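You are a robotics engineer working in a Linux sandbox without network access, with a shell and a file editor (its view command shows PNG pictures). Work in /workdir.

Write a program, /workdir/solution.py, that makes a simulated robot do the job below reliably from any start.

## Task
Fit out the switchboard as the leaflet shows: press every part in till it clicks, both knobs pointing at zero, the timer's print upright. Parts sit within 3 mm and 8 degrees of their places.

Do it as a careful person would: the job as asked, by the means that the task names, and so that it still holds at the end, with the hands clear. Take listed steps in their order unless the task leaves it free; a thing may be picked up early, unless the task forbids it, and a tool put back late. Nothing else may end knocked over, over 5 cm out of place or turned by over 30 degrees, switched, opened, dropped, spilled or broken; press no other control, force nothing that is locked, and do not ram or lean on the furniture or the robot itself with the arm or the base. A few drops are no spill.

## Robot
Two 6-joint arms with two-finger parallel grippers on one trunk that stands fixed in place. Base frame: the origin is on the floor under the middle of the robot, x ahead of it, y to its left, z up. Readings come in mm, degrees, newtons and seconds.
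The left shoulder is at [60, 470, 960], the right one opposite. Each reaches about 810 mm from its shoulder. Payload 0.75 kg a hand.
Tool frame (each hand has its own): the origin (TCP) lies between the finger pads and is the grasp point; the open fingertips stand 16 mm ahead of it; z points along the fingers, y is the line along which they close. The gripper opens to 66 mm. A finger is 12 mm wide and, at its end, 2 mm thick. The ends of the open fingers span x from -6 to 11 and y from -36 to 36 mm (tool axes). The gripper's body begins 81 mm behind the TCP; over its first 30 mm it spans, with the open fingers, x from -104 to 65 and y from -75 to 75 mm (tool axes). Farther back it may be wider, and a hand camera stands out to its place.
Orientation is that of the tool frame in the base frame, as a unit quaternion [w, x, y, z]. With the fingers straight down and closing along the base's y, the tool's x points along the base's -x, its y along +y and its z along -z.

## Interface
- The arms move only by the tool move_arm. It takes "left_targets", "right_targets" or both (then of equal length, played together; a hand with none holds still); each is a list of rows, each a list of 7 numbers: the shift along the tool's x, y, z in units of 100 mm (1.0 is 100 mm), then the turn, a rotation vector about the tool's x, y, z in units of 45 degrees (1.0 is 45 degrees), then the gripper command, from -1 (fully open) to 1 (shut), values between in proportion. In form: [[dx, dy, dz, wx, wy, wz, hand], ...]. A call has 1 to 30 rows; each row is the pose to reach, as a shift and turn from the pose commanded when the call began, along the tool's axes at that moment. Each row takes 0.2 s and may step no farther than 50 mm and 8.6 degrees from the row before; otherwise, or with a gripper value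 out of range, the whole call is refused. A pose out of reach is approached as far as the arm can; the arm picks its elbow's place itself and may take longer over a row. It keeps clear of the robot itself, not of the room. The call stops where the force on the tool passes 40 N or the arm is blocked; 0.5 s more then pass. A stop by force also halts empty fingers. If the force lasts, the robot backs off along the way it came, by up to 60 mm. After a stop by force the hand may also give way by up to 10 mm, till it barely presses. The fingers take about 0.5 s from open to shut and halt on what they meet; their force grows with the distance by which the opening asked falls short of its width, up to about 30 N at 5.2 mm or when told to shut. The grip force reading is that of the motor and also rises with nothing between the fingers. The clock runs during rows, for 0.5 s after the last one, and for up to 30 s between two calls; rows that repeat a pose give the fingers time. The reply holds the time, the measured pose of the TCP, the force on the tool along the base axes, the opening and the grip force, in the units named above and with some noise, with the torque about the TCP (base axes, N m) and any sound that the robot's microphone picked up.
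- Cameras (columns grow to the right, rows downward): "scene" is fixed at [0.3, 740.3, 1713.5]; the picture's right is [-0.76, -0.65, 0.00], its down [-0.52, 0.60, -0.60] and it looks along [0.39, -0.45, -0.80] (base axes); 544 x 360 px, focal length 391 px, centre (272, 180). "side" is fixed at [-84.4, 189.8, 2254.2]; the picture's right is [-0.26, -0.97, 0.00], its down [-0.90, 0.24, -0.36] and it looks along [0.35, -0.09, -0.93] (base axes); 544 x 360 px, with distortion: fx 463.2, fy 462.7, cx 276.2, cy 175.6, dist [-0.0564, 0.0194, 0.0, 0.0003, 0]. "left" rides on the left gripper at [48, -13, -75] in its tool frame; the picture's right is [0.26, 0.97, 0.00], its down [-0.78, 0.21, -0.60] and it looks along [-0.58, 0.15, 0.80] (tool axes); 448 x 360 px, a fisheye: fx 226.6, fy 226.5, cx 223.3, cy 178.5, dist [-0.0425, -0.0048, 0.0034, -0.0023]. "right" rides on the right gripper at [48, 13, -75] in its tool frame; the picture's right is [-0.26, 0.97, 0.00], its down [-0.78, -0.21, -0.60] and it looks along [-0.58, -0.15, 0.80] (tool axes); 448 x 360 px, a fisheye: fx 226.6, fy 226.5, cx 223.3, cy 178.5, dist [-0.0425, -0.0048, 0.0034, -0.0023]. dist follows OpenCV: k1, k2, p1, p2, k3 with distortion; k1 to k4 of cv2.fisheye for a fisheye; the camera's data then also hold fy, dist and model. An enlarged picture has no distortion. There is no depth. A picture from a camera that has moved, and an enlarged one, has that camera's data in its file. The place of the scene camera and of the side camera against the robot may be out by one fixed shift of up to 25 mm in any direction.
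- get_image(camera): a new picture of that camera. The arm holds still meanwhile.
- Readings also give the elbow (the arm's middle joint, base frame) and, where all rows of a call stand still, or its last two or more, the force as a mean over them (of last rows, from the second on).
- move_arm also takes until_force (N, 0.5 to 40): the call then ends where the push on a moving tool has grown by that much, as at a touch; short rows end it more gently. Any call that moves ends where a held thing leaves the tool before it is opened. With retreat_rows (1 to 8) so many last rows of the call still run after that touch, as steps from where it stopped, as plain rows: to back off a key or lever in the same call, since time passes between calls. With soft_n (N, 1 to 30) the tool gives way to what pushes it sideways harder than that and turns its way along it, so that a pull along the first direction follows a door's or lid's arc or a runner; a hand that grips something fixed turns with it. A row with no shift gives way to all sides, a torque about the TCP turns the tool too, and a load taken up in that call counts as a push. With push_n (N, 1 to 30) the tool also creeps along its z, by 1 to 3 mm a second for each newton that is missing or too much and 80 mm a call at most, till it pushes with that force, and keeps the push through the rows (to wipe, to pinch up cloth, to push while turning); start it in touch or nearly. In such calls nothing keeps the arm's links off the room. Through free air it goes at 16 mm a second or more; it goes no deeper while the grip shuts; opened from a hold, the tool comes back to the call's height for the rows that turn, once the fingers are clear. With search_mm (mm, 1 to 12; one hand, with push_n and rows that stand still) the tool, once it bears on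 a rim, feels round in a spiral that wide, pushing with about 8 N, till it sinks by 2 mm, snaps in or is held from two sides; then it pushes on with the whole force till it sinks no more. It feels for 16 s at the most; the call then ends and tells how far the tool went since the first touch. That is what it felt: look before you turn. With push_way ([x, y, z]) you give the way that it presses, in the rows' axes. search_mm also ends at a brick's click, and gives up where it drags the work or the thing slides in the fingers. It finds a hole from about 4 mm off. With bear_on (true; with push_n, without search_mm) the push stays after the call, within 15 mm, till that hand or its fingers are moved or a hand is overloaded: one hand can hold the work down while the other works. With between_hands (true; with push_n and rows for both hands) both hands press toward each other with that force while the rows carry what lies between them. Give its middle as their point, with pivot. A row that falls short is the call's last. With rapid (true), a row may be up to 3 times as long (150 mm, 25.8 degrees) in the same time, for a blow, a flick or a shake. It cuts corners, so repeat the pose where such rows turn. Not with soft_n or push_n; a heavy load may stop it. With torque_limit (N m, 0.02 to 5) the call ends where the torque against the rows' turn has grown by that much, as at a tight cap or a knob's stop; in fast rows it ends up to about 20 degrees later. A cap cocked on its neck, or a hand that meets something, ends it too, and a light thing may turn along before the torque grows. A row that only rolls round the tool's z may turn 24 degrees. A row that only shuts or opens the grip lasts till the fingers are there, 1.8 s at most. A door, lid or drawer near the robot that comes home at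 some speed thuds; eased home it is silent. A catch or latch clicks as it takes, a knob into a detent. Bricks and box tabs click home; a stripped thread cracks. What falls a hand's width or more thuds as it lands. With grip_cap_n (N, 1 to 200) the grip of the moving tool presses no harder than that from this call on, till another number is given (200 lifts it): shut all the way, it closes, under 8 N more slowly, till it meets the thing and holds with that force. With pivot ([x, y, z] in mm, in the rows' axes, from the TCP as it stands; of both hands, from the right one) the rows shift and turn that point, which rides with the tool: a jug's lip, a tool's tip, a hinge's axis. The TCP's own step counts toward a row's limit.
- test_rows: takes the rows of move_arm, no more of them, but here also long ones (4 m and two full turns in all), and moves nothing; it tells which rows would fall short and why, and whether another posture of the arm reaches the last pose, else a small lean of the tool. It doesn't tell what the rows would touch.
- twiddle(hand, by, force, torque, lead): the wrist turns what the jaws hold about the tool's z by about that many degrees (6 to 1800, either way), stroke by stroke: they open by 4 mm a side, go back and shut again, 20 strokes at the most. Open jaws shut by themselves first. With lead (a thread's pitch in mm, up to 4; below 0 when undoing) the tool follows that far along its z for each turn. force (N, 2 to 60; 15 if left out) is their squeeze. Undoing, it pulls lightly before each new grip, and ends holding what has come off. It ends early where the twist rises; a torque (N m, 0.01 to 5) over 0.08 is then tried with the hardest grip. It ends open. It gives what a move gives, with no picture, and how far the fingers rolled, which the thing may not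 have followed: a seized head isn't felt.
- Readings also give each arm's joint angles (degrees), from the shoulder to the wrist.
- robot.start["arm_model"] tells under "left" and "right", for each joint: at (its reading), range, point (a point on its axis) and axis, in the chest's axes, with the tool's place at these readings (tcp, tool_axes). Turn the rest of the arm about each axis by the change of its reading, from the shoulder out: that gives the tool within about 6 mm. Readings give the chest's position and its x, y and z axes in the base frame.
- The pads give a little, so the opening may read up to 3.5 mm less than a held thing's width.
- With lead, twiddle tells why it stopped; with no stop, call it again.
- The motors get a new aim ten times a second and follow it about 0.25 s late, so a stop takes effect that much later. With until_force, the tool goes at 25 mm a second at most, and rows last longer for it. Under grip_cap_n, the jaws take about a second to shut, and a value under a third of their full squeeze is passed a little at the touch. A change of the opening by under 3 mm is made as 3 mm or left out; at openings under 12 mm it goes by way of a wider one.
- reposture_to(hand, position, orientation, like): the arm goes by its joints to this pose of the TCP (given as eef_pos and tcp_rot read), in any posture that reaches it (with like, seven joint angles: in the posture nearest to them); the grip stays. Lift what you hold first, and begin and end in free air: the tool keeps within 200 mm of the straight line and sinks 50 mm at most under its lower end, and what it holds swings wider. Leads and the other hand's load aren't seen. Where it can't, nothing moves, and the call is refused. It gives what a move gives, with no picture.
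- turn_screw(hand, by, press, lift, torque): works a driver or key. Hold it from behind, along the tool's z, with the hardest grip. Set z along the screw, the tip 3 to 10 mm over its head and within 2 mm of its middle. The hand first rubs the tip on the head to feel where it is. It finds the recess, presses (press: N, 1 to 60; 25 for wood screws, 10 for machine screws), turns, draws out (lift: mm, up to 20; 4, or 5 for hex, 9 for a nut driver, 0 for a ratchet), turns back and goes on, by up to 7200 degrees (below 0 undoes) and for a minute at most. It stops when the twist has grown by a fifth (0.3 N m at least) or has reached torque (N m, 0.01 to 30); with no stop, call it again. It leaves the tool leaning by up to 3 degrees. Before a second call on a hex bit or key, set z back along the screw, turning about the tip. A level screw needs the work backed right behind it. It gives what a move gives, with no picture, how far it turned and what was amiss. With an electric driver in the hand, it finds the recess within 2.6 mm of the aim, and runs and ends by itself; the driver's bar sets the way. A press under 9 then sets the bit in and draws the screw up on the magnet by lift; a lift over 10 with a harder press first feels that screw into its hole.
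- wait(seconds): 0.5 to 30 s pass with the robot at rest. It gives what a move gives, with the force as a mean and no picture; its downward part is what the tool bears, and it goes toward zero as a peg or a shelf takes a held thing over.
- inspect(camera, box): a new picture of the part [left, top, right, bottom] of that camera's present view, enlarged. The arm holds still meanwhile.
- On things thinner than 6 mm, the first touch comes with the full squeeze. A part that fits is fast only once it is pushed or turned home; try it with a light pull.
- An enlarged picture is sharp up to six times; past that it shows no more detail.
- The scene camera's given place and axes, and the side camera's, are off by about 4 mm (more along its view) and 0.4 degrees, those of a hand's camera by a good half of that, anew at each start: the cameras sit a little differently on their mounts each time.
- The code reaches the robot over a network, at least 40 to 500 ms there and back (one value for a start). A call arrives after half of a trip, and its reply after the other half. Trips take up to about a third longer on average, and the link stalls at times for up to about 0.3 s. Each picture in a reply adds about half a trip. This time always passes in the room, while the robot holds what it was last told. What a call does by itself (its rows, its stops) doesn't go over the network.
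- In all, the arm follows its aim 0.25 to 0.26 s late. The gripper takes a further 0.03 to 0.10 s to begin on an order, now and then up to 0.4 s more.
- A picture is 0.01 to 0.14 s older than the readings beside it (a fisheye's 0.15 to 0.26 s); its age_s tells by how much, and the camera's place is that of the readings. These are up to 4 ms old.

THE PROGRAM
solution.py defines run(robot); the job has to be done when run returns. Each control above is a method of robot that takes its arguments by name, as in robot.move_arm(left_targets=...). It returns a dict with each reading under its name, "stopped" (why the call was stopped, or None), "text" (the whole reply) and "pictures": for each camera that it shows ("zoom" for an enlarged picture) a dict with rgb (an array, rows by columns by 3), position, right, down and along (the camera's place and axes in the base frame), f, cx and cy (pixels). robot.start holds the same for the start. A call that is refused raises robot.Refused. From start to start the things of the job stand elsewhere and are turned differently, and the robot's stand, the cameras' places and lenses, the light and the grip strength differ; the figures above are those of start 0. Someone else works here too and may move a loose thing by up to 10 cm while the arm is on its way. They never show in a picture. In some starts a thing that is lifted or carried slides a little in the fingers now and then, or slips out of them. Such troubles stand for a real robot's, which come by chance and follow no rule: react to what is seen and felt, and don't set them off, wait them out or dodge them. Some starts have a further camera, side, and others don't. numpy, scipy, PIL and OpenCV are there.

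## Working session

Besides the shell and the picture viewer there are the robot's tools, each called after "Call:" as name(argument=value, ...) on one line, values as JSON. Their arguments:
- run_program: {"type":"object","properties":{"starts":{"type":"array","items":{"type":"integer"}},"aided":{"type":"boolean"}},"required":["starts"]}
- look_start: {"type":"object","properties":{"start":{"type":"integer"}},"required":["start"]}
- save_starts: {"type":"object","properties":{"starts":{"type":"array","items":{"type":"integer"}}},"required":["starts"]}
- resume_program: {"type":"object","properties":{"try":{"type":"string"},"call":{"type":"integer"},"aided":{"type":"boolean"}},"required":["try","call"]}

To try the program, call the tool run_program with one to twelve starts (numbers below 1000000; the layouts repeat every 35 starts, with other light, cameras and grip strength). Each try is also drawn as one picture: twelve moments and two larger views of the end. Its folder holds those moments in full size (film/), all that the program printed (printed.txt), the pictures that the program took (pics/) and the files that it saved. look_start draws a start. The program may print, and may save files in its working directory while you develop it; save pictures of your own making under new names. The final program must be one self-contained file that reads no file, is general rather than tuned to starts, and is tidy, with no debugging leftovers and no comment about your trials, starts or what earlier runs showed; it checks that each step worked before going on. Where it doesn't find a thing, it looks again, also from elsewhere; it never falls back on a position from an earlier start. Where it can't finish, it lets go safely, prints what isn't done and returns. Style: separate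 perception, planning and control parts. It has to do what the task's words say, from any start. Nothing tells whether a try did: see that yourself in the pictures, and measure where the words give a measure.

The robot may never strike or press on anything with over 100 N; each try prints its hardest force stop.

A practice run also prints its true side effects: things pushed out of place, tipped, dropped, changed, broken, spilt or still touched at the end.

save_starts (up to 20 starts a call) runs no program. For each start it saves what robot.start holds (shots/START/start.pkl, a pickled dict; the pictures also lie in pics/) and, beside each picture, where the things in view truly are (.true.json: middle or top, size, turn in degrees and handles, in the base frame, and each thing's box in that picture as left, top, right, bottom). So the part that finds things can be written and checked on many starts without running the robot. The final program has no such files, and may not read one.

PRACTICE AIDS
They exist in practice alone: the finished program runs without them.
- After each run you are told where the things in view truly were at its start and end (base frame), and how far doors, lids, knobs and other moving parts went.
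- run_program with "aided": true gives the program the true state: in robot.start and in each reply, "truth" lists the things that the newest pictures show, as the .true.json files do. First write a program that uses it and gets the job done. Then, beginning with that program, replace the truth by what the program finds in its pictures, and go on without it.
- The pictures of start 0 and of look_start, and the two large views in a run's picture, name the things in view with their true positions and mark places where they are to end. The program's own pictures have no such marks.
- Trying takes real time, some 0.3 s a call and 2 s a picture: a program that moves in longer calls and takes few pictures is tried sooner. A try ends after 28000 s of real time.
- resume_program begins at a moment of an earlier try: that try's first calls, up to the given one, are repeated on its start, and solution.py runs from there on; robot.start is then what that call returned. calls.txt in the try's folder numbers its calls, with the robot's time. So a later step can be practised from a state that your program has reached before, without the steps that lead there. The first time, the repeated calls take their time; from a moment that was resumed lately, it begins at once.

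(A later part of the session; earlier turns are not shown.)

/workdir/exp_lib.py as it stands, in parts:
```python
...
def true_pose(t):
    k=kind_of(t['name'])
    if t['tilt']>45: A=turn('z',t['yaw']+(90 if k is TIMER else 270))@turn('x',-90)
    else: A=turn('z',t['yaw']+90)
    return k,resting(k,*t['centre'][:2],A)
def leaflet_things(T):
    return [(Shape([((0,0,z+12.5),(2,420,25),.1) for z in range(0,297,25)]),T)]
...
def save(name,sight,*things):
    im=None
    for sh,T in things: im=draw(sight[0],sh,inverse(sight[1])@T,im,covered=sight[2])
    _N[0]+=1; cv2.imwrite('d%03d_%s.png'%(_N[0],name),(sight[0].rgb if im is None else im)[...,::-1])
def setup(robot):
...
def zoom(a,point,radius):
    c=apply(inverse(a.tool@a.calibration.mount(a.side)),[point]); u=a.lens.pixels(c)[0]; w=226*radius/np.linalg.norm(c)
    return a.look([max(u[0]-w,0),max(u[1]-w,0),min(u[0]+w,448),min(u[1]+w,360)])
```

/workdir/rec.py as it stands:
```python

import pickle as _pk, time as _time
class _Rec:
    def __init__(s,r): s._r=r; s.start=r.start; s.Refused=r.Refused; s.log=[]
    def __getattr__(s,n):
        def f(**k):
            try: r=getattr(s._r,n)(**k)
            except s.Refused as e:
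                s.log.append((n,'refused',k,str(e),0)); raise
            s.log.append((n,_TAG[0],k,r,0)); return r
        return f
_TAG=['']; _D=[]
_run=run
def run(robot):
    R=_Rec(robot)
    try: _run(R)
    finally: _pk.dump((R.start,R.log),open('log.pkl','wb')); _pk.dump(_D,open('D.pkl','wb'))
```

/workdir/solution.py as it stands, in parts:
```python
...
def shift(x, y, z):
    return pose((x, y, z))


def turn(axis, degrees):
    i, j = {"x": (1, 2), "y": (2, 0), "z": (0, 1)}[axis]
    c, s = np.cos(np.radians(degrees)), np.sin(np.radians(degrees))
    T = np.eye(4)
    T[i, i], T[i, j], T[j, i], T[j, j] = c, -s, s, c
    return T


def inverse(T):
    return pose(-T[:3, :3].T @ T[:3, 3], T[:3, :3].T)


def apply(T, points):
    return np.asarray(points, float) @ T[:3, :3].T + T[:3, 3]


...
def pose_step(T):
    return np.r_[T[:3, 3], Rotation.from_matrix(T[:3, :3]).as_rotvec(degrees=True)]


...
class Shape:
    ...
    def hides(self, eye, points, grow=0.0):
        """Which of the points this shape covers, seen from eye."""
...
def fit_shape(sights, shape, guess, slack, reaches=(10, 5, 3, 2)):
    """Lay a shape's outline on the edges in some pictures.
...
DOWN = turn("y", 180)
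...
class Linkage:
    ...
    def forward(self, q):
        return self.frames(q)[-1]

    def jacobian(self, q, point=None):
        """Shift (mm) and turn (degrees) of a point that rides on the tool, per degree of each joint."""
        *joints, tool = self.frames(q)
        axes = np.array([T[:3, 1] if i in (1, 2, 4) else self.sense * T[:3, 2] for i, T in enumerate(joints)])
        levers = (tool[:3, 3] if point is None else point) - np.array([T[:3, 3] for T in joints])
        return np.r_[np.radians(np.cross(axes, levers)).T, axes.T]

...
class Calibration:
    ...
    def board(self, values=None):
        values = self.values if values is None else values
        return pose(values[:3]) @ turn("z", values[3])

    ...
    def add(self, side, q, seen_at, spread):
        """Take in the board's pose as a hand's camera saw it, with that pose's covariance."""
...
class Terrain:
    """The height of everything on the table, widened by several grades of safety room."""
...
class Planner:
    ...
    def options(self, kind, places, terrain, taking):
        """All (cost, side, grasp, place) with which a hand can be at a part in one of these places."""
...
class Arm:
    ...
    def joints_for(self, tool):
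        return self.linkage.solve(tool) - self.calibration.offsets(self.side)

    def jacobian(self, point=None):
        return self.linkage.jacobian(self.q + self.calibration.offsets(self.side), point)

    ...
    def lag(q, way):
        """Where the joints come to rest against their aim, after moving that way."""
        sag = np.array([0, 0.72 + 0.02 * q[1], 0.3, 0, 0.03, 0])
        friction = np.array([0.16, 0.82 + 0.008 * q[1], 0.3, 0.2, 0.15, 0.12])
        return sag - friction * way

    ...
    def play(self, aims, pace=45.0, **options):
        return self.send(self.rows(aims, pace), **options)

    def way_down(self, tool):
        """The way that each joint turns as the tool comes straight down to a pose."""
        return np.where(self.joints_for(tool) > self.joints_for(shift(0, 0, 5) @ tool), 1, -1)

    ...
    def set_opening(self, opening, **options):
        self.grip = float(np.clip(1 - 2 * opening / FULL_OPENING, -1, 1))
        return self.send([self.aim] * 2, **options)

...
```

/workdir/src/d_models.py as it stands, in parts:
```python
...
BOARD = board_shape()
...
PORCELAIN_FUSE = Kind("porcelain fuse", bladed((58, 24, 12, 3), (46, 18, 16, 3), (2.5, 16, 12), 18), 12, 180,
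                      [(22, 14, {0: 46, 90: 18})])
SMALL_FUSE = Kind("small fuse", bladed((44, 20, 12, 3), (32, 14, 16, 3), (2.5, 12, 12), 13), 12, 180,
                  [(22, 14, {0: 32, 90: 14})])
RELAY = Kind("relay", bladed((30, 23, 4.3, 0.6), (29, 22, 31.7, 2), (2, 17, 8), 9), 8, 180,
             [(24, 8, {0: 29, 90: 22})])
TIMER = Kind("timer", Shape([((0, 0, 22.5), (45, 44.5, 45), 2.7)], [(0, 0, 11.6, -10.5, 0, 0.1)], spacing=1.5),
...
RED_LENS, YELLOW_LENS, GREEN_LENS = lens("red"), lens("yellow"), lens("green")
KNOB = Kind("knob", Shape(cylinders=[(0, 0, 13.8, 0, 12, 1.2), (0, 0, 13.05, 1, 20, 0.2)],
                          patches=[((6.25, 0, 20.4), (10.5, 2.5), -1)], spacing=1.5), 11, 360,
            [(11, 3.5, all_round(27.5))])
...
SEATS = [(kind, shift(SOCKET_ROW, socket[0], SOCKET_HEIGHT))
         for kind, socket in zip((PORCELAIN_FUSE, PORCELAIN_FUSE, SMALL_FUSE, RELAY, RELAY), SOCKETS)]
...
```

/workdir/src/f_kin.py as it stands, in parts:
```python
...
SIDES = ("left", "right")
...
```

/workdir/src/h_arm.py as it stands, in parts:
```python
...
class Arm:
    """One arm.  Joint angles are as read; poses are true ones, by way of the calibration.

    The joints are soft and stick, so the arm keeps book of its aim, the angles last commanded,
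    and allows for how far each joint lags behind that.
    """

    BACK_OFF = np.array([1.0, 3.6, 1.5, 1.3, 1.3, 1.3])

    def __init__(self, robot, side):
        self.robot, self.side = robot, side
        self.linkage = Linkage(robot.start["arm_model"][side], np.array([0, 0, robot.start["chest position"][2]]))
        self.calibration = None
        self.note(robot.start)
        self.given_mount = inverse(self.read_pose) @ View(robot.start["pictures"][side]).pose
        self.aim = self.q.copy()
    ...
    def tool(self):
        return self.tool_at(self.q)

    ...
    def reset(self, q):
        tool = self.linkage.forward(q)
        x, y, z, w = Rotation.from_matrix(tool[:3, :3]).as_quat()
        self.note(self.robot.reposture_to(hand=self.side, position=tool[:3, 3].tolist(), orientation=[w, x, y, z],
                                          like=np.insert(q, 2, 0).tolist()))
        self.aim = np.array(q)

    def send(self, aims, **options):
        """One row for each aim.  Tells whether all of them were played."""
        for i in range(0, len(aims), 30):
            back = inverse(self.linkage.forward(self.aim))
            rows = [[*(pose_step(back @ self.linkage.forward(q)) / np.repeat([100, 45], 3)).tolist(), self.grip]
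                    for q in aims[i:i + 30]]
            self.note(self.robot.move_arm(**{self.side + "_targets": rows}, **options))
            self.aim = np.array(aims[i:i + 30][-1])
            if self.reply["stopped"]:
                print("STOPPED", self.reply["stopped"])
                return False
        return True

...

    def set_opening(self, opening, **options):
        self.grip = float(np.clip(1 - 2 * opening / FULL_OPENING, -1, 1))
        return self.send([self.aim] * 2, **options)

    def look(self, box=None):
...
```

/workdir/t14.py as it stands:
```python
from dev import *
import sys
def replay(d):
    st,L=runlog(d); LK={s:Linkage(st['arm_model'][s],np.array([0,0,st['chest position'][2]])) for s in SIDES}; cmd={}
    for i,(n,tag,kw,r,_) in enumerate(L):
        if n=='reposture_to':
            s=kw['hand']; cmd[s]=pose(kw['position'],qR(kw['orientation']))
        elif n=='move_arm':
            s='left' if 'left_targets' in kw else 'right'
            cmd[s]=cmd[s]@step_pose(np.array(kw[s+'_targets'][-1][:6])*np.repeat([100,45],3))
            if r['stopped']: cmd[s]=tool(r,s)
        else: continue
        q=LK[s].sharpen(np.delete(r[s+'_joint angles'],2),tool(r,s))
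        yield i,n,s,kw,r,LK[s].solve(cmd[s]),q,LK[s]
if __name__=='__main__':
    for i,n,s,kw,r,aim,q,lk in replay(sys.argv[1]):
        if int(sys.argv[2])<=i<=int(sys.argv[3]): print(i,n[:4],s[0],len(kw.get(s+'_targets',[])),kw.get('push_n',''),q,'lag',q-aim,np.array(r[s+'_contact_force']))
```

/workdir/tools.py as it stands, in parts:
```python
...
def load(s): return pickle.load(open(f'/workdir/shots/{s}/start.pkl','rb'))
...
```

```bash
cd /workdir && cat > exp3.py <<'EOF'
def run(robot):
    np.set_printoptions(precision=2,suppress=True,linewidth=200)
    arms,cal=setup(robot); B=cal.board(); rng=np.random.default_rng(1)
    K=np.array([1.5,1.48,3.3,.7,.65,.4])
    for side,g in (('left',1),('right',-1)):
        a=arms[side]; a.set_opening(0)
        for tx,ty,rz in ((45,0,90),(10,-15,0),(15,-40,20)):
            tl=B@shift(-88,g*(110 if side=='left' else 60),0)@turn('x',-g*tx)@turn('y',ty)@turn('z',g*rz)@DOWN@shift(-2.5,0,-16)
            if np.isnan(a.joints_for(tl)).any(): continue
            way=a.way_down(tl); q=a.joints_for(tl)
            a.play([a.aim-[0,9,0,0,0,0],a.joints_for(shift(0,0,110)@tl)]); a.play([a.joints_for(shift(0,0,z)@tl)-a.lag(q,way) for z in (40,20,10,5,0,-5,-8,-8)],30)
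            q0=a.q; t0=a.tool; tip=apply(t0,[2.5,0,16]); J=a.jacobian(tip)
            for f in (4,8,12,16,20,24,12):
                tau=np.degrees(J[:3].T@[0,0,-f])/1000
                a.play([q0+tau/K]*3,25)
                print(side,f,'tip',apply(a.tool,[2.5,0,16])-tip,'F',a.force,np.array(a.reply[side+'_torque']),'dq',a.q-q0)
                _D.append((side,a.aim,a.q,a.linkage.jacobian(a.q),np.r_[a.force,a.reply[side+'_torque']]))
            a.play([q0,a.joints_for(shift(0,0,70)@tl)],25)
        a.play([a.aim-[0,9,0,0,0,0],a.park])
EOF
cat src/[a-h]_*.py exp_lib.py exp3.py rec.py > solution.py; sed -i 's/^def run(robot):\n    R=/XX/' solution.py; python - <<'EOF'
s=open('/workdir/rec.py').read()
if 'builtins' not in s:
    s=s.replace("def run(robot):\n    R=_Rec(robot)","import builtins as _bi\n_OUT=open('out.txt','w')\ndef print(*a,**k): _bi.print(*a,file=_OUT,flush=True)\ndef run(robot):\n    R=_Rec(robot)")
    open('/workdir/rec.py','w').write(s)
EOF
cat src/[a-h]_*.py exp_lib.py exp3.py rec.py > solution.py
```

```text
(no output)
```

Call:
run_program(starts=[27,4])

```text
start 27: the program ran to its end; ended at 178 s after 96 calls; force stops 2, the hardest at 49 N; side effects: none; picture: runs/015_start27/film.png
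truly, at the start (base frame, mm): porcelain fuse middle [439.0, 314.0, 752.0], turned -4.0 degrees; porcelain fuse middle [634.0, 300.0, 752.0], turned 101.0 degrees; small fuse middle [588.0, 201.0, 750.0], turned 137.0 degrees; relay middle [668.0, -132.0, 751.0], turned -10.0 degrees; relay middle [429.0, -395.0, 751.0], turned -30.0 degrees; timer middle [351.0, -254.0, 762.0], turned -174.0 degrees; red lamp lens middle [392.0, 209.0, 750.0], turned 55.0 degrees; yellow lamp lens middle [370.0, 406.0, 750.0], turned -104.0 degrees; green lamp lens middle [536.0, 339.0, 750.0], turned -154.0 degrees; heat knob middle [437.0, -315.0, 750.0], turned -119.0 degrees; heat knob middle [640.0, -375.0, 750.0], turned -9.0 degrees
truly, at the end (base frame, mm): porcelain fuse middle [439.0, 314.0, 752.0], turned -4.0 degrees; porcelain fuse middle [634.0, 300.0, 752.0], turned 101.0 degrees; small fuse middle [588.0, 201.0, 750.0], turned 137.0 degrees; relay middle [668.0, -132.0, 751.0], turned -10.0 degrees; relay middle [429.0, -395.0, 751.0], turned -30.0 degrees; timer middle [351.0, -254.0, 762.0], turned -174.0 degrees; red lamp lens middle [392.0, 209.0, 750.0], turned 55.0 degrees; yellow lamp lens middle [370.0, 406.0, 750.0], turned -104.0 degrees; green lamp lens middle [536.0, 339.0, 750.0], turned -154.0 degrees; heat knob middle [437.0, -315.0, 750.0], turned -119.0 degrees; heat knob middle [640.0, -375.0, 750.0], turned -9.0 degrees

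start 4: the program ran to its end; ended at 197 s after 97 calls; force stops 2, the hardest at 46 N; side effects: none; picture: runs/015_start4/film.png
truly, at the start (base frame, mm): porcelain fuse middle [342.0, 362.0, 752.0], turned -71.0 degrees; porcelain fuse middle [295.0, 202.0, 752.0], turned 133.0 degrees; small fuse middle [577.0, 261.0, 750.0], turned 160.0 degrees; relay middle [352.0, -176.0, 751.0], turned -146.0 degrees; relay middle [416.0, -195.0, 751.0], turned 104.0 degrees; timer middle [352.0, -302.0, 762.0], turned 87.0 degrees; red lamp lens middle [334.0, 290.0, 750.0], turned 92.0 degrees; yellow lamp lens middle [631.0, 343.0, 750.0], turned 18.0 degrees; green lamp lens middle [498.0, 431.0, 750.0], turned 147.0 degrees; heat knob middle [577.0, -176.0, 750.0], turned -22.0 degrees; heat knob middle [493.0, -192.0, 750.0], turned -32.0 degrees; switchboard leaflet middle [760.0, 31.0, 873.0], turned -94.0 degrees
truly, at the end (base frame, mm): porcelain fuse middle [342.0, 362.0, 752.0], turned -71.0 degrees; porcelain fuse middle [295.0, 202.0, 752.0], turned 133.0 degrees; small fuse middle [577.0, 261.0, 750.0], turned 160.0 degrees; relay middle [352.0, -176.0, 751.0], turned -146.0 degrees; relay middle [416.0, -195.0, 751.0], turned 104.0 degrees; timer middle [352.0, -302.0, 762.0], turned 87.0 degrees; red lamp lens middle [334.0, 290.0, 750.0], turned 92.0 degrees; yellow lamp lens middle [631.0, 343.0, 750.0], turned 18.0 degrees; green lamp lens middle [498.0, 431.0, 750.0], turned 147.0 degrees; heat knob middle [577.0, -176.0, 750.0], turned -22.0 degrees; heat knob middle [493.0, -192.0, 750.0], turned -32.0 degrees
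```

```bash
cd /workdir && head -21 runs/015_start27/out.txt; python - <<'EOF'
from dev import *
for d in ('runs/015_start27','runs/015_start4'):
  D=pickle.load(open(d+'/D.pkl','rb'))
  for s in SIDES:
    X=np.array([aim-q for side,aim,q,J,W in D if side==s]); T=np.array([-(np.degrees(J[:3].T@W[:3])/1000+J[3:].T@W[3:]) for side,aim,q,J,W in D if side==s])
    print(d,s,len(X))
    for j in range(6):
        A=np.c_[X[:,j],np.ones(len(X))]; c=np.linalg.lstsq(A,T[:,j],rcond=None)[0]; print('  j',j+1,c,'res %.2f'%np.std(A@c-T[:,j]),'range',X[:,j].min().round(1),X[:,j].max().round(1))
EOF
```

```text
left 4 tip [ 0.03  0.   -0.  ] F [ 0.6  1.6 16.2] [ 0.02 -0.1   0.04] dq [ 0.02 -0.02  0.05  0.1  -0.07  0.07]
left 8 tip [ 0.18  0.19 -0.08] F [-0.8 -1.7 24.6] [-0.19  0.   -0.07] dq [-0.02 -0.02  0.16  0.44 -0.11 -0.25]
left 12 tip [ 0.36  0.1  -0.3 ] F [-2.1  2.8 36.3] [-0.47  0.23 -0.29] dq [-0.    0.03  0.04  0.18 -0.12  0.12]
STOPPED stopped in row 2 (left hand): the force on the tool passed its limit at 48 N (the readings are from after the stop); the commanded pose is now the measured one
left 16 tip [ 1.48  0.63 -0.25] F [-0.8  0.5  2.5] [ 0.02 -0.07  0.13] dq [-0.06  0.02 -0.09 -0.14 -0.24  0.7 ]
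left 20 tip [ 1.6   0.41 -0.22] F [ 0.  -0.6  8.9] [-0.04 -0.02 -0.02] dq [-0.06  0.04 -0.05  0.15 -0.26 -0.02]
left 24 tip [ 1.85  0.4  -0.39] F [ 0.9  3.5 21.4] [-0.23  0.13 -0.25] dq [-0.08  0.08  0.    0.5  -0.28 -0.15]
left 12 tip [ 1.11 -1.16  1.45] F [ 1.7 -0.6 -3.5] [ 0.16 -0.14  0.09] dq [-0.04  0.02 -0.06  0.79  0.14 -0.18]
left 4 tip [ 5.2  -1.34 26.33] F [-0.3 -0.3 -6. ] [-0.12 -0.11 -0.03] dq [-0.55 -2.54 -0.75  1.36  1.26 -0.55]
left 8 tip [ 5.27 -1.2  26.35] F [ 1.6 -3.6 -0.9] [-0.14 -0.15 -0.04] dq [-0.66 -2.57 -0.71  1.77  1.2  -1.06]
left 12 tip [ 2.53  3.75 18.1 ] F [ 0.8 -0.9  3.1] [-0.03  0.03  0.07] dq [-0.68 -2.08 -0.29  1.27  1.86 -0.16]
left 16 tip [-2.62  8.8   1.52] F [-1.4  0.8  2.1] [-0.13 -0.13 -0.02] dq [-0.72 -0.61 -0.02  1.69  2.67 -0.73]
left 20 tip [ -8.08  13.85 -14.23] F [0.7 0.2 2.7] [-0.11 -0.18 -0.03] dq [-0.64  0.76  0.39  1.68  3.23 -0.52]
left 24 tip [-13.11  20.09 -30.68] F [ 1.9 -1.3  2.9] [-0.1   0.01  0.  ] dq [-0.61  2.28  0.76  1.36  3.78 -0.23]
left 12 tip [-4.73  9.42 -7.31] F [ 3.2 -2.8 -3.2] [0.13 0.17 0.03] dq [-0.59  0.1   0.6   1.49  1.69 -0.47]
left 4 tip [ 7.72 -3.18 28.36] F [ 0.9 -1.9 -4.1] [0.01 0.04 0.07] dq [-0.56 -2.73 -0.65  0.9  -0.16 -0.64]
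left 8 tip [ 7.74 -2.99 28.29] F [ 2.2 -3.3  0.3] [ 0.02 -0.03  0.15] dq [-0.58 -2.74 -0.56  0.59 -0.2  -0.2 ]
left 12 tip [ 5.62 -1.43 19.22] F [0.8 0.1 3.3] [ 0.06 -0.11  0.09] dq [-0.54 -1.96 -0.54  1.8  -0.3  -0.97]
left 16 tip [1.17 2.42 3.16] F [ 0.3 -1.7  3.6] [ 0.06 -0.06  0.14] dq [-0.6  -0.75  0.22  1.46 -0.89  0.11]
left 20 tip [ -2.6    6.66 -13.86] F [ 0.6 -0.6  2.2] [ 0.08 -0.04  0.18] dq [-0.61  0.8   0.35  3.02 -1.07 -1.16]
left 24 tip [ -7.51  10.44 -29.66] F [ 0.2 -1.2  2.2] [ 0.04 -0.08  0.12] dq [-0.66  2.11  0.87  3.21 -1.74 -1.15]
runs/015_start27 left 21
  j 1 [-0.49  0.22] res 0.48 range -0.0 0.7
  j 2 [-0.47  5.19] res 4.97 range 1.4 8.0
  j 3 [-0.95  2.94] res 2.46 range 0.3 2.0
  j 4 [0.35 0.09] res 0.68 range -3.3 0.2
  j 5 [0.65 0.27] res 0.87 range -2.7 -0.1
  j 6 [-0.01 -0.  ] res 0.04 range -0.7 1.1
runs/015_start27 right 21
  j 1 [-1.06  0.68] res 0.54 range 0.1 0.8
  j 2 [-0.91  7.72] res 5.27 range 1.3 8.3
  j 3 [-1.56  2.82] res 3.05 range -0.1 1.9
  j 4 [ 0.19 -0.11] res 0.74 range -4.6 1.3
  j 5 [ 0.55 -0.09] res 0.68 range -2.5 1.1
  j 6 [ 0. -0.] res 0.04 range -2.0 1.9
runs/015_start4 left 21
  j 1 [-0.35  0.34] res 0.55 range -0.4 0.8
  j 2 [ 1.02 -0.25] res 3.81 range -0.7 6.8
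  j 3 [0.11 1.19] res 2.02 range 0.1 2.3
  j 4 [-0.15 -0.75] res 0.51 range -4.8 -0.4
  j 5 [ 0.67 -0.06] res 0.85 range -4.1 0.7
  j 6 [-0.01 -0.02] res 0.03 range -0.9 2.8
runs/015_start4 right 21
  j 1 [-2.59  0.78] res 0.40 range 0.1 0.5
  j 2 [ 1.13 -2.65] res 4.95 range 1.4 8.7
  j 3 [ 3.62 -1.64] res 1.84 range -0.0 2.1
  j 4 [ 0.29 -0.1 ] res 0.40 range -4.1 1.8
  j 5 [0.71 0.15] res 0.69 range -2.4 0.7
  j 6 [-0.01  0.01] res 0.04 range -1.4 1.8
```

```bash
cd /workdir && python - <<'EOF'
from t14 import *
for d in ('runs/015_start27','runs/015_start4'):
    for i,n,s,kw,r,aim,q,lk in replay(d):
        F=np.array(r[s+'_contact_force']); M=np.array(r[s+'_torque']); J=lk.jacobian(q)
        if F[2]>7: print(d[-2:],i,s[0],'aim-q',aim-q,'tau',-(np.degrees(J[:3].T@F)/1000+J[3:].T@M),F,M)
EOF
```

```text
27 34 l aim-q [ 0.08  0.73 -0.4   0.13 -0.36 -0.22] tau [-0.05  5.05  0.13 -0.08 -1.53 -0.01] [-6.7  6.4 13.5] [ 0.09 -0.03  0.04]
27 35 l aim-q [-0.02  1.37  0.28 -0.57 -0.43 -0.07] tau [ 0.82  7.95  4.22 -1.11 -0.83  0.04] [ 0.6  1.6 16.2] [ 0.02 -0.1   0.04]
27 36 l aim-q [ 0.02  2.72  0.5  -1.39 -0.89  0.25] tau [-0.96 12.17  6.65 -1.94 -2.17  0.05] [-0.8 -1.7 24.6] [-0.19  0.   -0.07]
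27 37 l aim-q [ 0.    4.02  0.95 -1.6  -1.38 -0.12] tau [-0.03 17.27  8.39 -2.45 -3.29  0.04] [-2.1  2.8 36.3] [-0.47  0.23 -0.29]
27 39 l aim-q [ 0.07  1.3   0.3  -0.75 -0.45  0.73] tau [-0.24  4.45  2.51 -0.7  -0.7   0.03] [ 0.  -0.6  8.9] [-0.04 -0.02 -0.02]
27 40 l aim-q [ 0.17  2.58  0.59 -1.57 -0.89  0.85] tau [ 1.33 10.33  5.27 -1.35 -1.45  0.08] [ 0.9  3.5 21.4] [-0.23  0.13 -0.25]
27 66 r aim-q [-0.11  0.67 -0.89 -1.24 -1.01  1.25] tau [-0.01  6.3  -0.27  0.06 -2.    0.01] [ -9.8 -10.3  16.4] [-0.07 -0.01  0.  ]
27 67 r aim-q [ 0.1   1.3  -0.09 -2.48 -0.52  1.88] tau [ 2.11  9.82  6.83 -1.74 -0.51  0.04] [ 5.9  0.3 17.1] [0.13 0.   0.07]
27 68 r aim-q [ 0.09  2.69  0.25 -3.04 -0.92  1.44] tau [ 0.79 13.13  7.06 -2.02 -1.89 -0.06] [ 0.  -1.9 25.1] [ 0.29 -0.03 -0.09]
27 69 r aim-q [ 0.09  4.05  0.6  -3.65 -1.37  1.48] tau [ 0.59 18.66 10.53 -2.89 -2.74 -0.01] [ 1.  -0.6 35.2] [0.33 0.   0.02]
27 71 r aim-q [ 0.04  1.37  0.23 -1.02 -0.25  0.95] tau [ 0.06  5.39  1.62 -0.4  -1.13  0.05] [-3.6 -3.9 11.8] [-0.02 -0.07 -0.01]
27 72 r aim-q [ 0.12  2.73  0.73 -0.91 -0.68 -0.11] tau [-0.52  9.31  3.92 -1.21 -1.8  -0.08] [-4.2 -2.4 19. ] [ 0.1  -0.1  -0.22]
t4 34 l aim-q [-0.04  1.09 -0.23  0.38 -0.31 -0.2 ] tau [ 0.76  6.4   0.11  0.03 -1.81  0.01] [-6.5  9.1 19.9] [ 0.2   0.   -0.02]
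t4 35 l aim-q [ 0.05  1.11  0.28 -0.39 -0.82  0.03] tau [ 0.35  7.61  2.33 -0.76 -2.12 -0.05] [-3.5  4.5 20.5] [-0.12  0.02  0.05]
t4 36 l aim-q [ 0.07  2.23  0.5  -1.03 -1.52  0.31] tau [ 1.03 12.33  5.68 -1.58 -3.22  0.02] [-0.1  4.5 30.9] [-0.46  0.3  -0.31]
t4 38 l aim-q [ 0.    1.16  0.2  -0.32 -0.54 -0.07] tau [ 0.94  4.79  2.27 -0.68 -1.18 -0.04] [ 0.7  2.8 11.9] [-0.34  0.19 -0.13]
t4 39 l aim-q [ 0.03  2.29  0.35 -1.16 -1.14  0.57] tau [ 1.53  9.2   4.16 -1.18 -2.16 -0.03] [ 0.5  5.1 23.1] [-0.39  0.23 -0.18]
t4 40 l aim-q [ 0.11  3.41  0.61 -1.38 -1.82  0.43] tau [ 0.14 12.58  5.66 -1.64 -3.55  0.  ] [-1.8  2.8 31.5] [-0.44  0.17 -0.17]
t4 61 l aim-q [-1.12 -1.77  1.58 -4.18 -0.79 -0.54] tau [ 0.1   5.78  2.81  0.43 -1.27 -0.02] [-1.4  1.6 14.1] [ 0.   -0.25  0.1 ]
t4 67 r aim-q [-0.02  0.48 -0.13  0.1  -0.64 -0.18] tau [ 0.7   5.25 -0.07  0.03 -1.3   0.01] [ -5.2 -10.3  13.5] [-0.04  0.05  0.06]
t4 68 r aim-q [ 0.05  1.44  0.29 -1.04 -0.49  0.36] tau [ 0.59  8.84  3.24 -0.85 -1.23 -0.05] [-3.  -6.  18.5] [ 0.06 -0.06 -0.14]
t4 69 r aim-q [ 0.07  2.87  0.65 -1.73 -0.92  0.38] tau [ 0.39 14.98  5.35 -1.36 -2.58 -0.01] [ -5.8 -10.1  31.5] [0.24 0.06 0.04]
t4 71 r aim-q [ 0.06  1.5   0.19 -0.85 -0.34  0.9 ] tau [ 0.72  5.38  3.44 -0.78 -0.32 -0.  ] [2.  0.4 9.6] [0.03 0.06 0.06]
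t4 72 r aim-q [ 0.14  2.93  0.64 -1.   -0.81  0.27] tau [ 0.45 10.37  5.14 -1.28 -1.4  -0.02] [-0.7 -2.8 20.1] [0.23 0.11 0.08]
t4 73 r aim-q [ 0.19  4.42  0.91 -1.66 -1.09  0.46] tau [ 0.7  15.97  8.74 -1.99 -2.02  0.11] [ 1. -2. 30.] [0.36 0.21 0.36]
```

```bash
cd /workdir && python - <<'EOF'
s=open('src/d_models.py').read()
s=s.replace("[(22, 14, {0: 46, 90: 18})]","[(8, 1.5, {0: 58, 90: 24})]").replace("[(22, 14, {0: 32, 90: 14})]","[(8, 1.5, {0: 44, 90: 20})]")
s=s.replace("[(24, 8, {0: 29, 90: 22})]","[(height, 6, {0: 29, 90: 22}) for height in (15, 25)]")
s=s.replace("""[(0, 0, 13.8, 0, 12, 1.2), (0, 0, 13.05, 1, 20, 0.2)],
                          patches=[((6.25, 0, 20.4), (10.5, 2.5), -1)]""","""[(0, 0, 13.4, 0, 12, 1.2), (0, 0, 12.55, 1, 19.5, 0.2)],
                          patches=[((6.05, 0, 19.9), (10, 2.4), -1)]""")
open('src/d_models.py','w').write(s)
s=open('src/h_arm.py').read()
s=s.replace("""                print("STOPPED", self.reply["stopped"])
                return False""","""                print("STOPPED", self.reply["stopped"][:90])
                self.aim = self.q.copy()
                return False""")
s=s.replace("""    def set_opening(""","""    def servo(self, tool, within, tries=4):
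        \"\"\"Correct the aim till the tool is within some millimetres of a pose that is close by.\"\"\"
        q = self.joints_for(tool)
        for _ in range(tries):
            if np.linalg.norm((self.tool - tool)[:3, 3]) < within:
                return True
            miss = q - self.q
            way = np.sign(miss) * (abs(miss) > 0.08)
            fresh = q - self.lag(q, 0.8 * way)
            aim = self.aim + 0.9 * miss * abs(way)
            self.play([np.where((fresh - aim) * way > 0, fresh, aim)] * 2)
        return np.linalg.norm((self.tool - tool)[:3, 3]) < within

    def bearing(self, point, force):
        \"\"\"What to add to the aim so that a point that rides on the tool presses down with that force.\"\"\"
        return np.degrees(self.jacobian(point)[:3].T @ [0, 0, -force]) / 1000 / self.STIFFNESS

    def set_opening(""")
s=s.replace("""    BACK_OFF = np""","""    STIFFNESS = np.array([2.0, 4.0, 8.0, 1.3, 1.7, 0.8])    # N m a degree
    BACK_OFF = np""")
open('src/h_arm.py','w').write(s)
EOF
cat >> exp_lib.py <<'EOF'
def say(a,tag):
    print(tag,'op %.1f'%a.opening,'F',a.force,[l[:60] for l in a.reply['text'].split('\n') if not l.startswith(('left','right','time','chest','stops so'))])
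def plan_direct(P,cal,kind,seat,p,others):
    B=cal.board(); L=shift(B[0,3]+290-96,B[1,3],740)@turn('y',27)
    terr=Terrain([(BOARD,B)]+leaflet_things(L)+[(k.shape,T) for k,T in others])
    picks=P.options(kind,[p[1]],terr,True)
    puts=P.options(kind,[B@seat@turn('z',a) for a in range(0,360,kind.period or 15)],terr,False)
    best={}
    for c,side,g,goal in puts: best.setdefault((side,g),(c,goal))
    d=sorted([(c+best[side,g][0],side,g,best[side,g][1]) for c,side,g,_ in picks if (side,g) in best],key=lambda x:x[0])
    return d[0] if d else None
def do_pick(a,kind,T,g):
    a.grip=1-2*g.wide/66
    a.play([a.aim-[0,12,0,0,0,0],a.joints_for(shift(0,0,45)@T@g.tool)-[0,16,0,0,0,0]])
    tl=shift(0,0,45)@T@g.tool; way=a.way_down(tl); q=a.joints_for(tl); a.play([q-a.lag(q,way)]*2)
    s=zoom(a,apply(T,kind.middle),kind.radius+20)
    fits=[fit_shape([s],kind.shape,shift(*o,0)@T,(6,6,6,1,3,1) if not kind.round else (6,6,1.5,.5,.5,10),(36,24,14,8,5,3)) for o in [(0,0),(7,0),(-7,0),(0,7),(0,-7)]]
    T2,su,sp=max(fits,key=lambda f:f[1]); print('see',round(su,2),pose_step(inverse(T)@T2),'z %.1f'%(T2[2,3]-T[2,3])); T=T2
    a.play([a.joints_for(shift(0,0,z)@T@g.tool)-a.lag(q,way) for z in (32,24,20,20)]); e=(a.tool-shift(0,0,20)@T@g.tool)[:3,3]
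    a.servo(shift(0,0,20)@T@g.tool,1.5); bias=a.q-a.aim; bias[1]=min(bias[1],a.lag(q,way)[1]+.2); e2=(a.tool-shift(0,0,20)@T@g.tool)[:3,3]
    a.play([a.joints_for(shift(0,0,z)@T@g.tool)-bias for z in (14,8,4,2,1,1)]); e3=(a.tool-T@g.tool)[:3,3]; a.servo(T@g.tool,1.5,3)
    print('at pick',e,e2,e3,(a.tool-T@g.tool)[:3,3])
    a.set_opening(0); G=inverse(a.tool)@T
    a.play([a.joints_for(shift(0,0,z)@a.tool)-a.lag(q,-way) for z in (5,15,45,45)],20)
    s=zoom(a,apply(a.tool@G,kind.middle),kind.radius+12)
    T2,su,sp=fit_shape([s],kind.shape,a.tool@G,(3,3,3,5,3,3),(24,14,8,5,3))
    print('held %.1f'%a.opening,round(su,2),pose_step(inverse(a.tool@G)@T2)); return inverse(a.tool)@T2
def measure(a,kind,G,B,name=None,slack=(1,1,1,3,1,1)):
    def cover(s):
        H=inverse(s[1])@a.tool@G; eye=inverse(H)[:3,3]
        return s[0],s[1],lambda X:s[2](X)|kind.shape.hides(eye,apply(inverse(H),X),2)
    f=a.look(); s=zoom(a,apply(a.tool@G,kind.middle-[0,0,8]),kind.radius+18)
    T2,su,sp=fit_shape([s],kind.shape,a.tool@G,slack,(14,8,5,3)); d=pose_step(inverse(a.tool@G)@T2); G=inverse(a.tool)@T2
    B2,su2,sp=fit_shape([cover(f),cover(s)],BOARD,B,(3,3,3,1,1,1),(8,5,3,2))
    if name: save(name,s,(kind.shape,T2),(BOARD,B2))
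    return G,B2,d,su,su2
EOF
cat > exp4.py <<'EOF'
def run(robot):
    arms,cal=setup(robot); P=Planner(arms); truth=robot.start['truth']; rng=np.random.default_rng(0)
    parts=[true_pose(x) for x in truth if 'leaf' not in x['name']]; done=[]; last=None; seen=set()
    for kind,seat in SEATS[:5]:
        if kind in seen: continue
        opts=[(plan_direct(P,cal,kind,seat,p,[x for x in parts if x is not p]+done),p) for p in parts if p[0] is kind]
        opts=[o for o in opts if o[0]]
        if not opts: print('skip',kind.name); continue
        (c,side,g,goal),p=min(opts,key=lambda o:o[0][0]); seen.add(kind)
        a=arms[side]; B=cal.board(); inboard=inverse(B)@goal; parts=[x for x in parts if x is not p]
        print('=====',kind.name,side,'%.1f'%c,'tool z',g.tool[:3,2],'x',g.tool[:3,0])
        if last and last is not a: last.play([last.aim-[0,12,0,0,0,0],last.park])
        last=a; G=do_pick(a,kind,p[1],g)
        tl=shift(0,0,kind.plug+40)@goal@inverse(G)
        a.play([a.aim-[0,12,0,0,0,0],a.joints_for(tl)-[0,9,0,0,0,0],a.joints_for(tl)],30)
        def tip(): return apply(a.tool@G,[0,0,kind.bottom])
        def miss(): return tip()-apply(mouth,[0,0,kind.bottom])
        def at(x,y,z): return a.joints_for(shift(x,y,z)@mouth@inverse(G))
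        for trial in range(10):
            mode=('peck','rub','search')[trial%3] if trial<9 else 'rub'
            mouth=shift(0,0,kind.plug)@B@inboard; way=a.way_down(mouth@inverse(G)); q=at(0,0,0)
            a.play([at(0,0,z)-a.lag(q,way) for z in (12,7,7)],20)
            G,B,d,su,su2=measure(a,kind,G,B,'hover' if trial==0 else None); mouth=shift(0,0,kind.plug)@B@inboard
            print(mode,'slid',d,'%.2f %.2f'%(su,su2))
            a.servo(shift(0,0,3)@mouth@inverse(G),1.0,4); log=[miss()]
            if mode=='search':
                ax=(inverse(a.linkage.forward(a.aim))[:3,:3]@[0,0,-1]).tolist()
                a.send([a.aim]*2,push_n=6,push_way=ax,search_mm=3); say(a,'   '); log.append(miss()); a.aim=a.q-a.lag(a.q,way*[0,1,0,0,0,0])
            else:
                for k in range(6):
                    bias=a.q-a.aim; bias[1]=a.lag(q,way)[1]
                    if mode=='peck' or k==0:
                        m=miss(); a.play([at(0,0,z)-bias for z in (0,-2,-4.5,-4.5)]); log.append(miss())
                        if miss()[2]<-2.2: break
                        if mode=='peck':
                            a.play([at(0,0,4)-a.lag(q,-way)]*2); a.servo(shift(0,0,3)@mouth@inverse(G),1.0,3)
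                        centre=np.zeros(2)
                    else:
                        m=miss(); r=1.5+.3*k; down=a.bearing(tip(),3.5)-a.lag(q,way*[0,1,0,0,0,0])
                        a.play([at(centre[0]+r*np.cos(t),centre[1]+r*np.sin(t),m[2])+down for t in np.arange(8)*np.pi/3+k]+[at(*centre,m[2])+down]*1); log.append(miss()); centre-=.5*miss()[:2]
                        if miss()[2]<-2.2: break
            print('    ',*[x.round(1) for x in log],'F',a.force)
            if trial<9:
                t0=a.tool; a.play([a.joints_for(shift(0,0,z)@t0)-a.lag(q,-way) for z in (2,6,12,25,25)],20); a.reset(at(*rng.normal(size=2)*4,20)-a.lag(q,-way))
        for f in (4,8,12,16,20,24,28,32):
            m=miss(); ok=a.play([at(0,0,m[2]-1.5)+a.bearing(tip(),f)-a.lag(q,way*[0,1,0,0,0,0])]*3); say(a,' push %d %s'%(f,miss()))
            if not ok or 'snap' in a.reply['text']: break
        a.play([a.q-a.lag(a.q,0)]*2); a.set_opening(g.loose); t0=a.tool
        a.play([a.joints_for(shift(0,0,z)@t0)-a.lag(q,-way) for z in (5,15,45,45)],20); a.reset(a.q-a.lag(a.q,0))
        f=a.look(); s=zoom(a,apply(goal,kind.middle),kind.radius+18)
        B2,su,sp=fit_shape([f],BOARD,B,(3,3,3,1,1,1),(8,5,3,2))
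        T2,su,sp=fit_shape([s],kind.shape,B2@inboard,(2,2,4,2,2,2),(24,14,8,5,3)); save('end',s,(kind.shape,T2),(BOARD,B2)); print('end',round(su,2),pose_step(inverse(B2@inboard)@T2))
        done.append((kind,goal))
EOF
cat src/[a-h]_*.py exp_lib.py exp4.py rec.py > solution.py && python -c "import solution"
```

```text
(no output)
```

Call:
run_program(starts=[27,24], aided=true)

```text
start 27: the program ran to its end; ended at 562 s after 384 calls; force stops 0; side effects: none; picture: runs/016_start27/film.png
truly, at the start (base frame, mm): porcelain fuse middle [439.0, 314.0, 752.0], turned -4.0 degrees; porcelain fuse middle [634.0, 300.0, 752.0], turned 101.0 degrees; small fuse middle [588.0, 201.0, 750.0], turned 137.0 degrees; relay middle [668.0, -132.0, 751.0], turned -10.0 degrees; relay middle [429.0, -395.0, 751.0], turned -30.0 degrees; timer middle [351.0, -254.0, 762.0], turned -174.0 degrees; red lamp lens middle [392.0, 209.0, 750.0], turned 55.0 degrees; yellow lamp lens middle [370.0, 406.0, 750.0], turned -104.0 degrees; green lamp lens middle [536.0, 339.0, 750.0], turned -154.0 degrees; heat knob middle [437.0, -315.0, 750.0], turned -119.0 degrees; heat knob middle [640.0, -375.0, 750.0], turned -9.0 degrees
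truly, at the end (base frame, mm): porcelain fuse middle [439.0, 314.0, 752.0], turned -4.0 degrees; porcelain fuse middle [560.0, 130.0, 804.0], turned 90.0 degrees; small fuse middle [588.0, 201.0, 750.0], turned 137.0 degrees; relay middle [668.0, -132.0, 751.0], turned -10.0 degrees; relay middle [560.0, -45.0, 808.0], turned -90.0 degrees; timer middle [351.0, -254.0, 762.0], turned -174.0 degrees; red lamp lens middle [392.0, 209.0, 750.0], turned 55.0 degrees; yellow lamp lens middle [370.0, 406.0, 750.0], turned -104.0 degrees; green lamp lens middle [536.0, 339.0, 750.0], turned -154.0 degrees; heat knob middle [437.0, -315.0, 750.0], turned -119.0 degrees; heat knob middle [640.0, -375.0, 750.0], turned -9.0 degrees; switchboard leaflet middle [828.0, -50.0, 873.0], turned -89.0 degrees
truly, parts that move: light switch rocker turns from -7 (shut) to 7 (open) degrees: 7 at the start, 7 to 7 on the way, 7 at the end

start 24: the program ran to its end; ended at 331 s after 229 calls; force stops 0; side effects: none; picture: runs/016_start24/film.png
truly, at the start (base frame, mm): porcelain fuse middle [378.0, 276.0, 752.0], turned 170.0 degrees; porcelain fuse middle [356.0, 447.0, 752.0], turned 171.0 degrees; small fuse middle [291.0, 135.0, 750.0], turned 151.0 degrees; relay middle [418.0, -348.0, 751.0], turned 179.0 degrees; relay middle [284.0, -265.0, 751.0], turned 71.0 degrees; timer middle [437.0, -278.0, 762.0], turned 178.0 degrees; red lamp lens middle [541.0, 338.0, 750.0], turned 166.0 degrees; yellow lamp lens middle [523.0, 259.0, 750.0], turned -24.0 degrees; green lamp lens middle [386.0, 349.0, 750.0], turned -86.0 degrees; heat knob middle [532.0, -203.0, 750.0], turned 13.0 degrees; heat knob middle [561.0, -345.0, 750.0],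 turned -110.0 degrees
truly, at the end (base frame, mm): porcelain fuse middle [378.0, 276.0, 752.0], turned 170.0 degrees; porcelain fuse middle [356.0, 447.0, 752.0], turned 171.0 degrees; small fuse middle [291.0, 135.0, 750.0], turned 151.0 degrees; relay middle [418.0, -348.0, 751.0], turned 179.0 degrees; relay middle [510.0, 5.0, 808.0], turned -90.0 degrees; timer middle [437.0, -278.0, 762.0], turned 178.0 degrees; red lamp lens middle [541.0, 338.0, 750.0], turned 166.0 degrees; yellow lamp lens middle [523.0, 259.0, 750.0], turned -24.0 degrees; green lamp lens middle [386.0, 349.0, 750.0], turned -86.0 degrees; heat knob middle [532.0, -203.0, 750.0], turned 13.0 degrees; heat knob middle [561.0, -345.0, 750.0], turned -110.0 degrees; switchboard leaflet middle [761.0, -40.0, 873.0], turned -93.0 degrees
```

```bash
cd /workdir && cut -c1-200 runs/016_start27/out.txt
```

```text
===== porcelain fuse left 2.3 tool z [-0.    0.77 -0.64] x [-0.    0.64  0.77]
see 0.9 [-2.37 -3.36 -5.74 -0.03 -0.28 -0.12] z 3.4
at pick [1.15 3.89 0.27] [0.51 0.39 0.17] [-1.04  0.03  1.16] [-0.84 -0.26  0.16]
held 57.2 0.8 [ 0.06  0.39 -0.42 -0.14 -0.31 -0.45]
peck slid [-0.11 -0.02 -0.12 -0.29  0.28  0.23] 0.70 0.53
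     [ 0.  -0.6  2.4] [ 0.4 -1.3  0.4] [-1.2 -0.5  0.6] [-0.  -1.4  0.7] [ 0.8 -0.  -0.9] [ 2.5 -1.8  0.8] [-1.  -0.6  0.6] F [-9.1  3.6  1.2]
rub slid [ 0.09 -0.12  0.12 -0.2  -0.28 -0.04] 0.73 0.68
     [0.7 0.5 3.3] [-0.1  0.8 -2.1] [ 0.2  1.  -3.3] F [-2.9  2.   5.1]
search slid [-0.05  0.09 -0.02  0.42  0.17  0.01] 0.69 0.68
    op 57.2 F [-3.2  2.7  8.5] ['the left tool went since the first touch: [-1.1, 1.3, -1.7]']
     [-1.9 -0.7  0.9] [ 1.8 -2.4 -0.7] F [-3.2  2.7  8.5]
peck slid [ 0.17 -0.63  0.89 -2.35 -1.52 -0.47] 0.74 0.67
     [-0.4 -0.3  2.6] [ 0.3  0.8 -1.6] [ 0.5 -0.4 -1.4] [ 0.4 -0.1 -2.3] F [2.  0.7 4. ]
rub slid [ 0.07  0.    0.04  0.06 -0.2  -0.16] 0.71 0.67
     [ 0.1 -0.2  3. ] [ 0.6 -0.1 -1.9] [ 0.3  0.6 -3.9] F [ 3.2 -1.1  5.2]
search slid [-0.02  0.02 -0.07  0.1  -0.02 -0.05] 0.73 0.67
STOPPED stopped in row 2 (left hand): it sank and bears again, or is held from two sides; the comm
    op 57.2 F [-0.6  1.   3.3] ['the left tool went since the first touch: [0.4, 0.3, -3.7]', 'stopped in row 2 (left hand): it sank and bears again, or is']
     [0.2 0.4 2.8] [ 0.4  0.  -7. ] F [-0.6  1.   3.3]
peck slid [-0.02 -0.01  0.06  0.12  0.15  0.12] 0.73 0.68
     [0.8 0.6 2.9] [ 0.4 -0.1 -2.2] F [-15.    5.8   5.2]
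rub slid [-0.09 -0.06  0.03 -0.15  0.27  0.09] 0.72 0.67
     [0.9 0.8 3. ] [ 0.   0.1 -1.3] [ 0.4  0.8 -4.2] F [ 5.1 -0.6  5. ]
search slid [ 0.06  0.47  0.04  2.9  -0.01 -0.2 ] 0.71 0.68
STOPPED stopped in row 2 (left hand): it sank and bears again, or is held from two sides; the comm
    op 57.2 F [-2.1  0.3  0.5] ['the left tool went since the first touch: [-4.1, 2.4, -7.7]', 'stopped in row 2 (left hand): it sank and bears again, or is']
     [-1.9  0.8  0.8] [ 0.8 -0.7 -6.8] F [-2.1  0.3  0.5]
rub slid [ 0.07 -0.4   0.56 -1.58 -0.77 -0.07] 0.71 0.68
     [-0.3  1.7  0.9] [ 0.6 -0.6 -1.9] [ 0.4  0.5 -3.4] F [-5.7  1.7  6.6]
 push 4 [ 0.5   0.69 -4.63] op 57.2 F [-9.3  4.   9.1] []
 push 8 [ 0.47  0.62 -6.95] op 57.2 F [-1.   0.7  9.3] []
 push 12 [ 0.78  0.45 -8.  ] op 57.2 F [-3.9  2.6 16.4] []
 push 16 [ 0.81  0.39 -9.03] op 57.2 F [-1.7  2.  20. ] []
 push 20 [  1.13   0.8  -10.34] op 57.2 F [-1.8  2.5 25.3] []
 push 24 [  1.23   0.8  -10.34] op 57.2 F [-9.2  5.2 28.9] []
 push 28 [  1.33   0.8  -10.44] op 57.2 F [-4.5  4.2 33.4] []
 push 32 [  1.3    0.77 -10.52] op 57.2 F [-11.9   5.9  36. ] []
end 0.72 [-0.02 -0.7   2.2   0.01 -0.09  0.08]
skip small fuse
===== relay right 2.4 tool z [-0.    0.77 -0.64] x [-0.    0.64  0.77]
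see 0.84 [ 8.18  0.79 -3.03 -0.85  0.25  0.19] z -0.8
at pick [-1.12 -2.48  0.43] [ 0.66 -0.26  0.16] [-0.24  0.86  3.73] [-0.94  0.43 -0.55]
held 27.8 0.96 [-0.29 -0.99 -0.7  -0.42  0.31  0.18]
peck slid [ 0.15  0.01 -0.15 -0.08 -0.29 -0.08] 0.91 0.70
     [-0.1 -0.9  0.2] [-0.1 -0.8 -0.8] [-0.1  1.2 -0.1] [-0.3 -0.1 -0.3] [1.9 0.5 0.2] [-0.1  0.3 -1.1] [-1.   0.9 -0.1] F [5.7 1.9 2.1]
rub slid [ 0.36 -0.54 -0.71 -0.45 -0.51 -0.02] 0.86 0.69
     [-0.3 -0.1  2.9] [-0.4  1.2  0.1] [-0.1  1.3  0.1] [-0.2 -0.3 -1.7] [-0.1  0.  -2.4] F [2.6 1.2 7.9]
search slid [-0.09 -0.01 -0.29 -0.33 -0.04 -0.06] 0.86 0.70
    op 27.8 F [-2.5 -2.5 11.9] ['the right tool went since the first touch: [-0.6, 0.9, -5.3]']
     [-0.2  0.6  2.4] [ 0.1  3.1 -5.9] F [-2.5 -2.5 11.9]
peck slid [ 0.22  2.07  0.    4.42 -0.78  0.18] 0.86 0.70
     [-0.1  0.5  3. ] [-1.3  2.4 -0.6] [-0.7  2.2 -0.4] [-0.3  1.8 -0.7] [ 4.  -0.2 -0.1] [-0.4 -0.  -2.1] [ 2.6 -0.  -0.2] F [-8.1 -4.9  0.7]
rub slid [-0.29 -0.32  0.14 -0.32  0.75 -0.26] 0.89 0.67
     [-0.8 -0.4  0.4] [-0.5  0.9 -0.5] [-0.6  0.5 -2.1] [-0.4  0.4 -2.7] F [-11.2  -5.2   8.6]
search slid [ 0.15 -0.02 -0.13 -0.   -0.23  0.05] 0.92 0.68
    op 27.8 F [11.8  8.7  8.3] ['the right tool went since the first touch: [0.1, 1.8, -1.4]']
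     [-0.5 -0.6  1.5] [ 7.4  7.2 -1.1] F [11.8  8.7  8.3]
peck slid [-0.47 -1.56  0.67 -3.49  0.96  0.13] 0.88 0.68
     [ 0.4 -0.9  3. ] [-0.1  0.5 -1.8] [ 2.1  1.  -0.5] [-0.3  1.  -1.1] [-1.  -0.2 -0.6] [-1.   0.5 -1. ] [ 1.2 -0.3 -0.2] F [-12.8  -6.1   2.1]
rub slid [ 0.12 -0.3  -0.38 -0.24 -0.02  0.11] 0.92 0.70
     [-0.3 -1.4  1.6] [0.  1.3 0.1] [ 0.1  0.8 -2.5] F [7.7 3.2 4.8]
search slid [-0.33 -0.08 -0.28 -0.2   0.65 -0.19] 0.89 0.69
    op 27.8 F [3.7 0.5 8.6] ['the right tool went since the first touch: [0.0, 4.6, -0.9]']
     [ 0.1 -0.1  3.3] [ 7.  10.2 -0.2] F [3.7 0.5 8.6]
rub slid [ 0.13 -1.38  0.52 -3.3  -0.35  0.08] 0.83 0.69
     [ 0.2 -0.1  2.6] [-0.9  0.5 -1.4] [-0.4  0.5 -2.5] F [-1.5 -1.2  8.7]
 push 4 [-0.43  0.55 -2.64] op 27.8 F [-3.3 -1.9  8.2] []
 push 8 [-0.3   0.62 -2.99] op 27.8 F [ 4.6  1.3 11.2] []
 push 12 [-0.17  0.67 -3.99] op 27.8 F [ 2.2  1.6 14.9] []
 push 16 [-0.19  0.88 -4.98] op 27.8 F [-3.4 -2.3 18.7] []
 push 20 [-0.08  0.97 -5.75] op 27.8 F [-2.3 -1.3 23.1] []
 push 24 [-0.29  0.48 -9.44] op 27.8 F [-13.   -4.6  24.1] ['heard: snap']
end 0.78 [ 0.58  0.04  0.22 -0.   -0.51  0.32]
```

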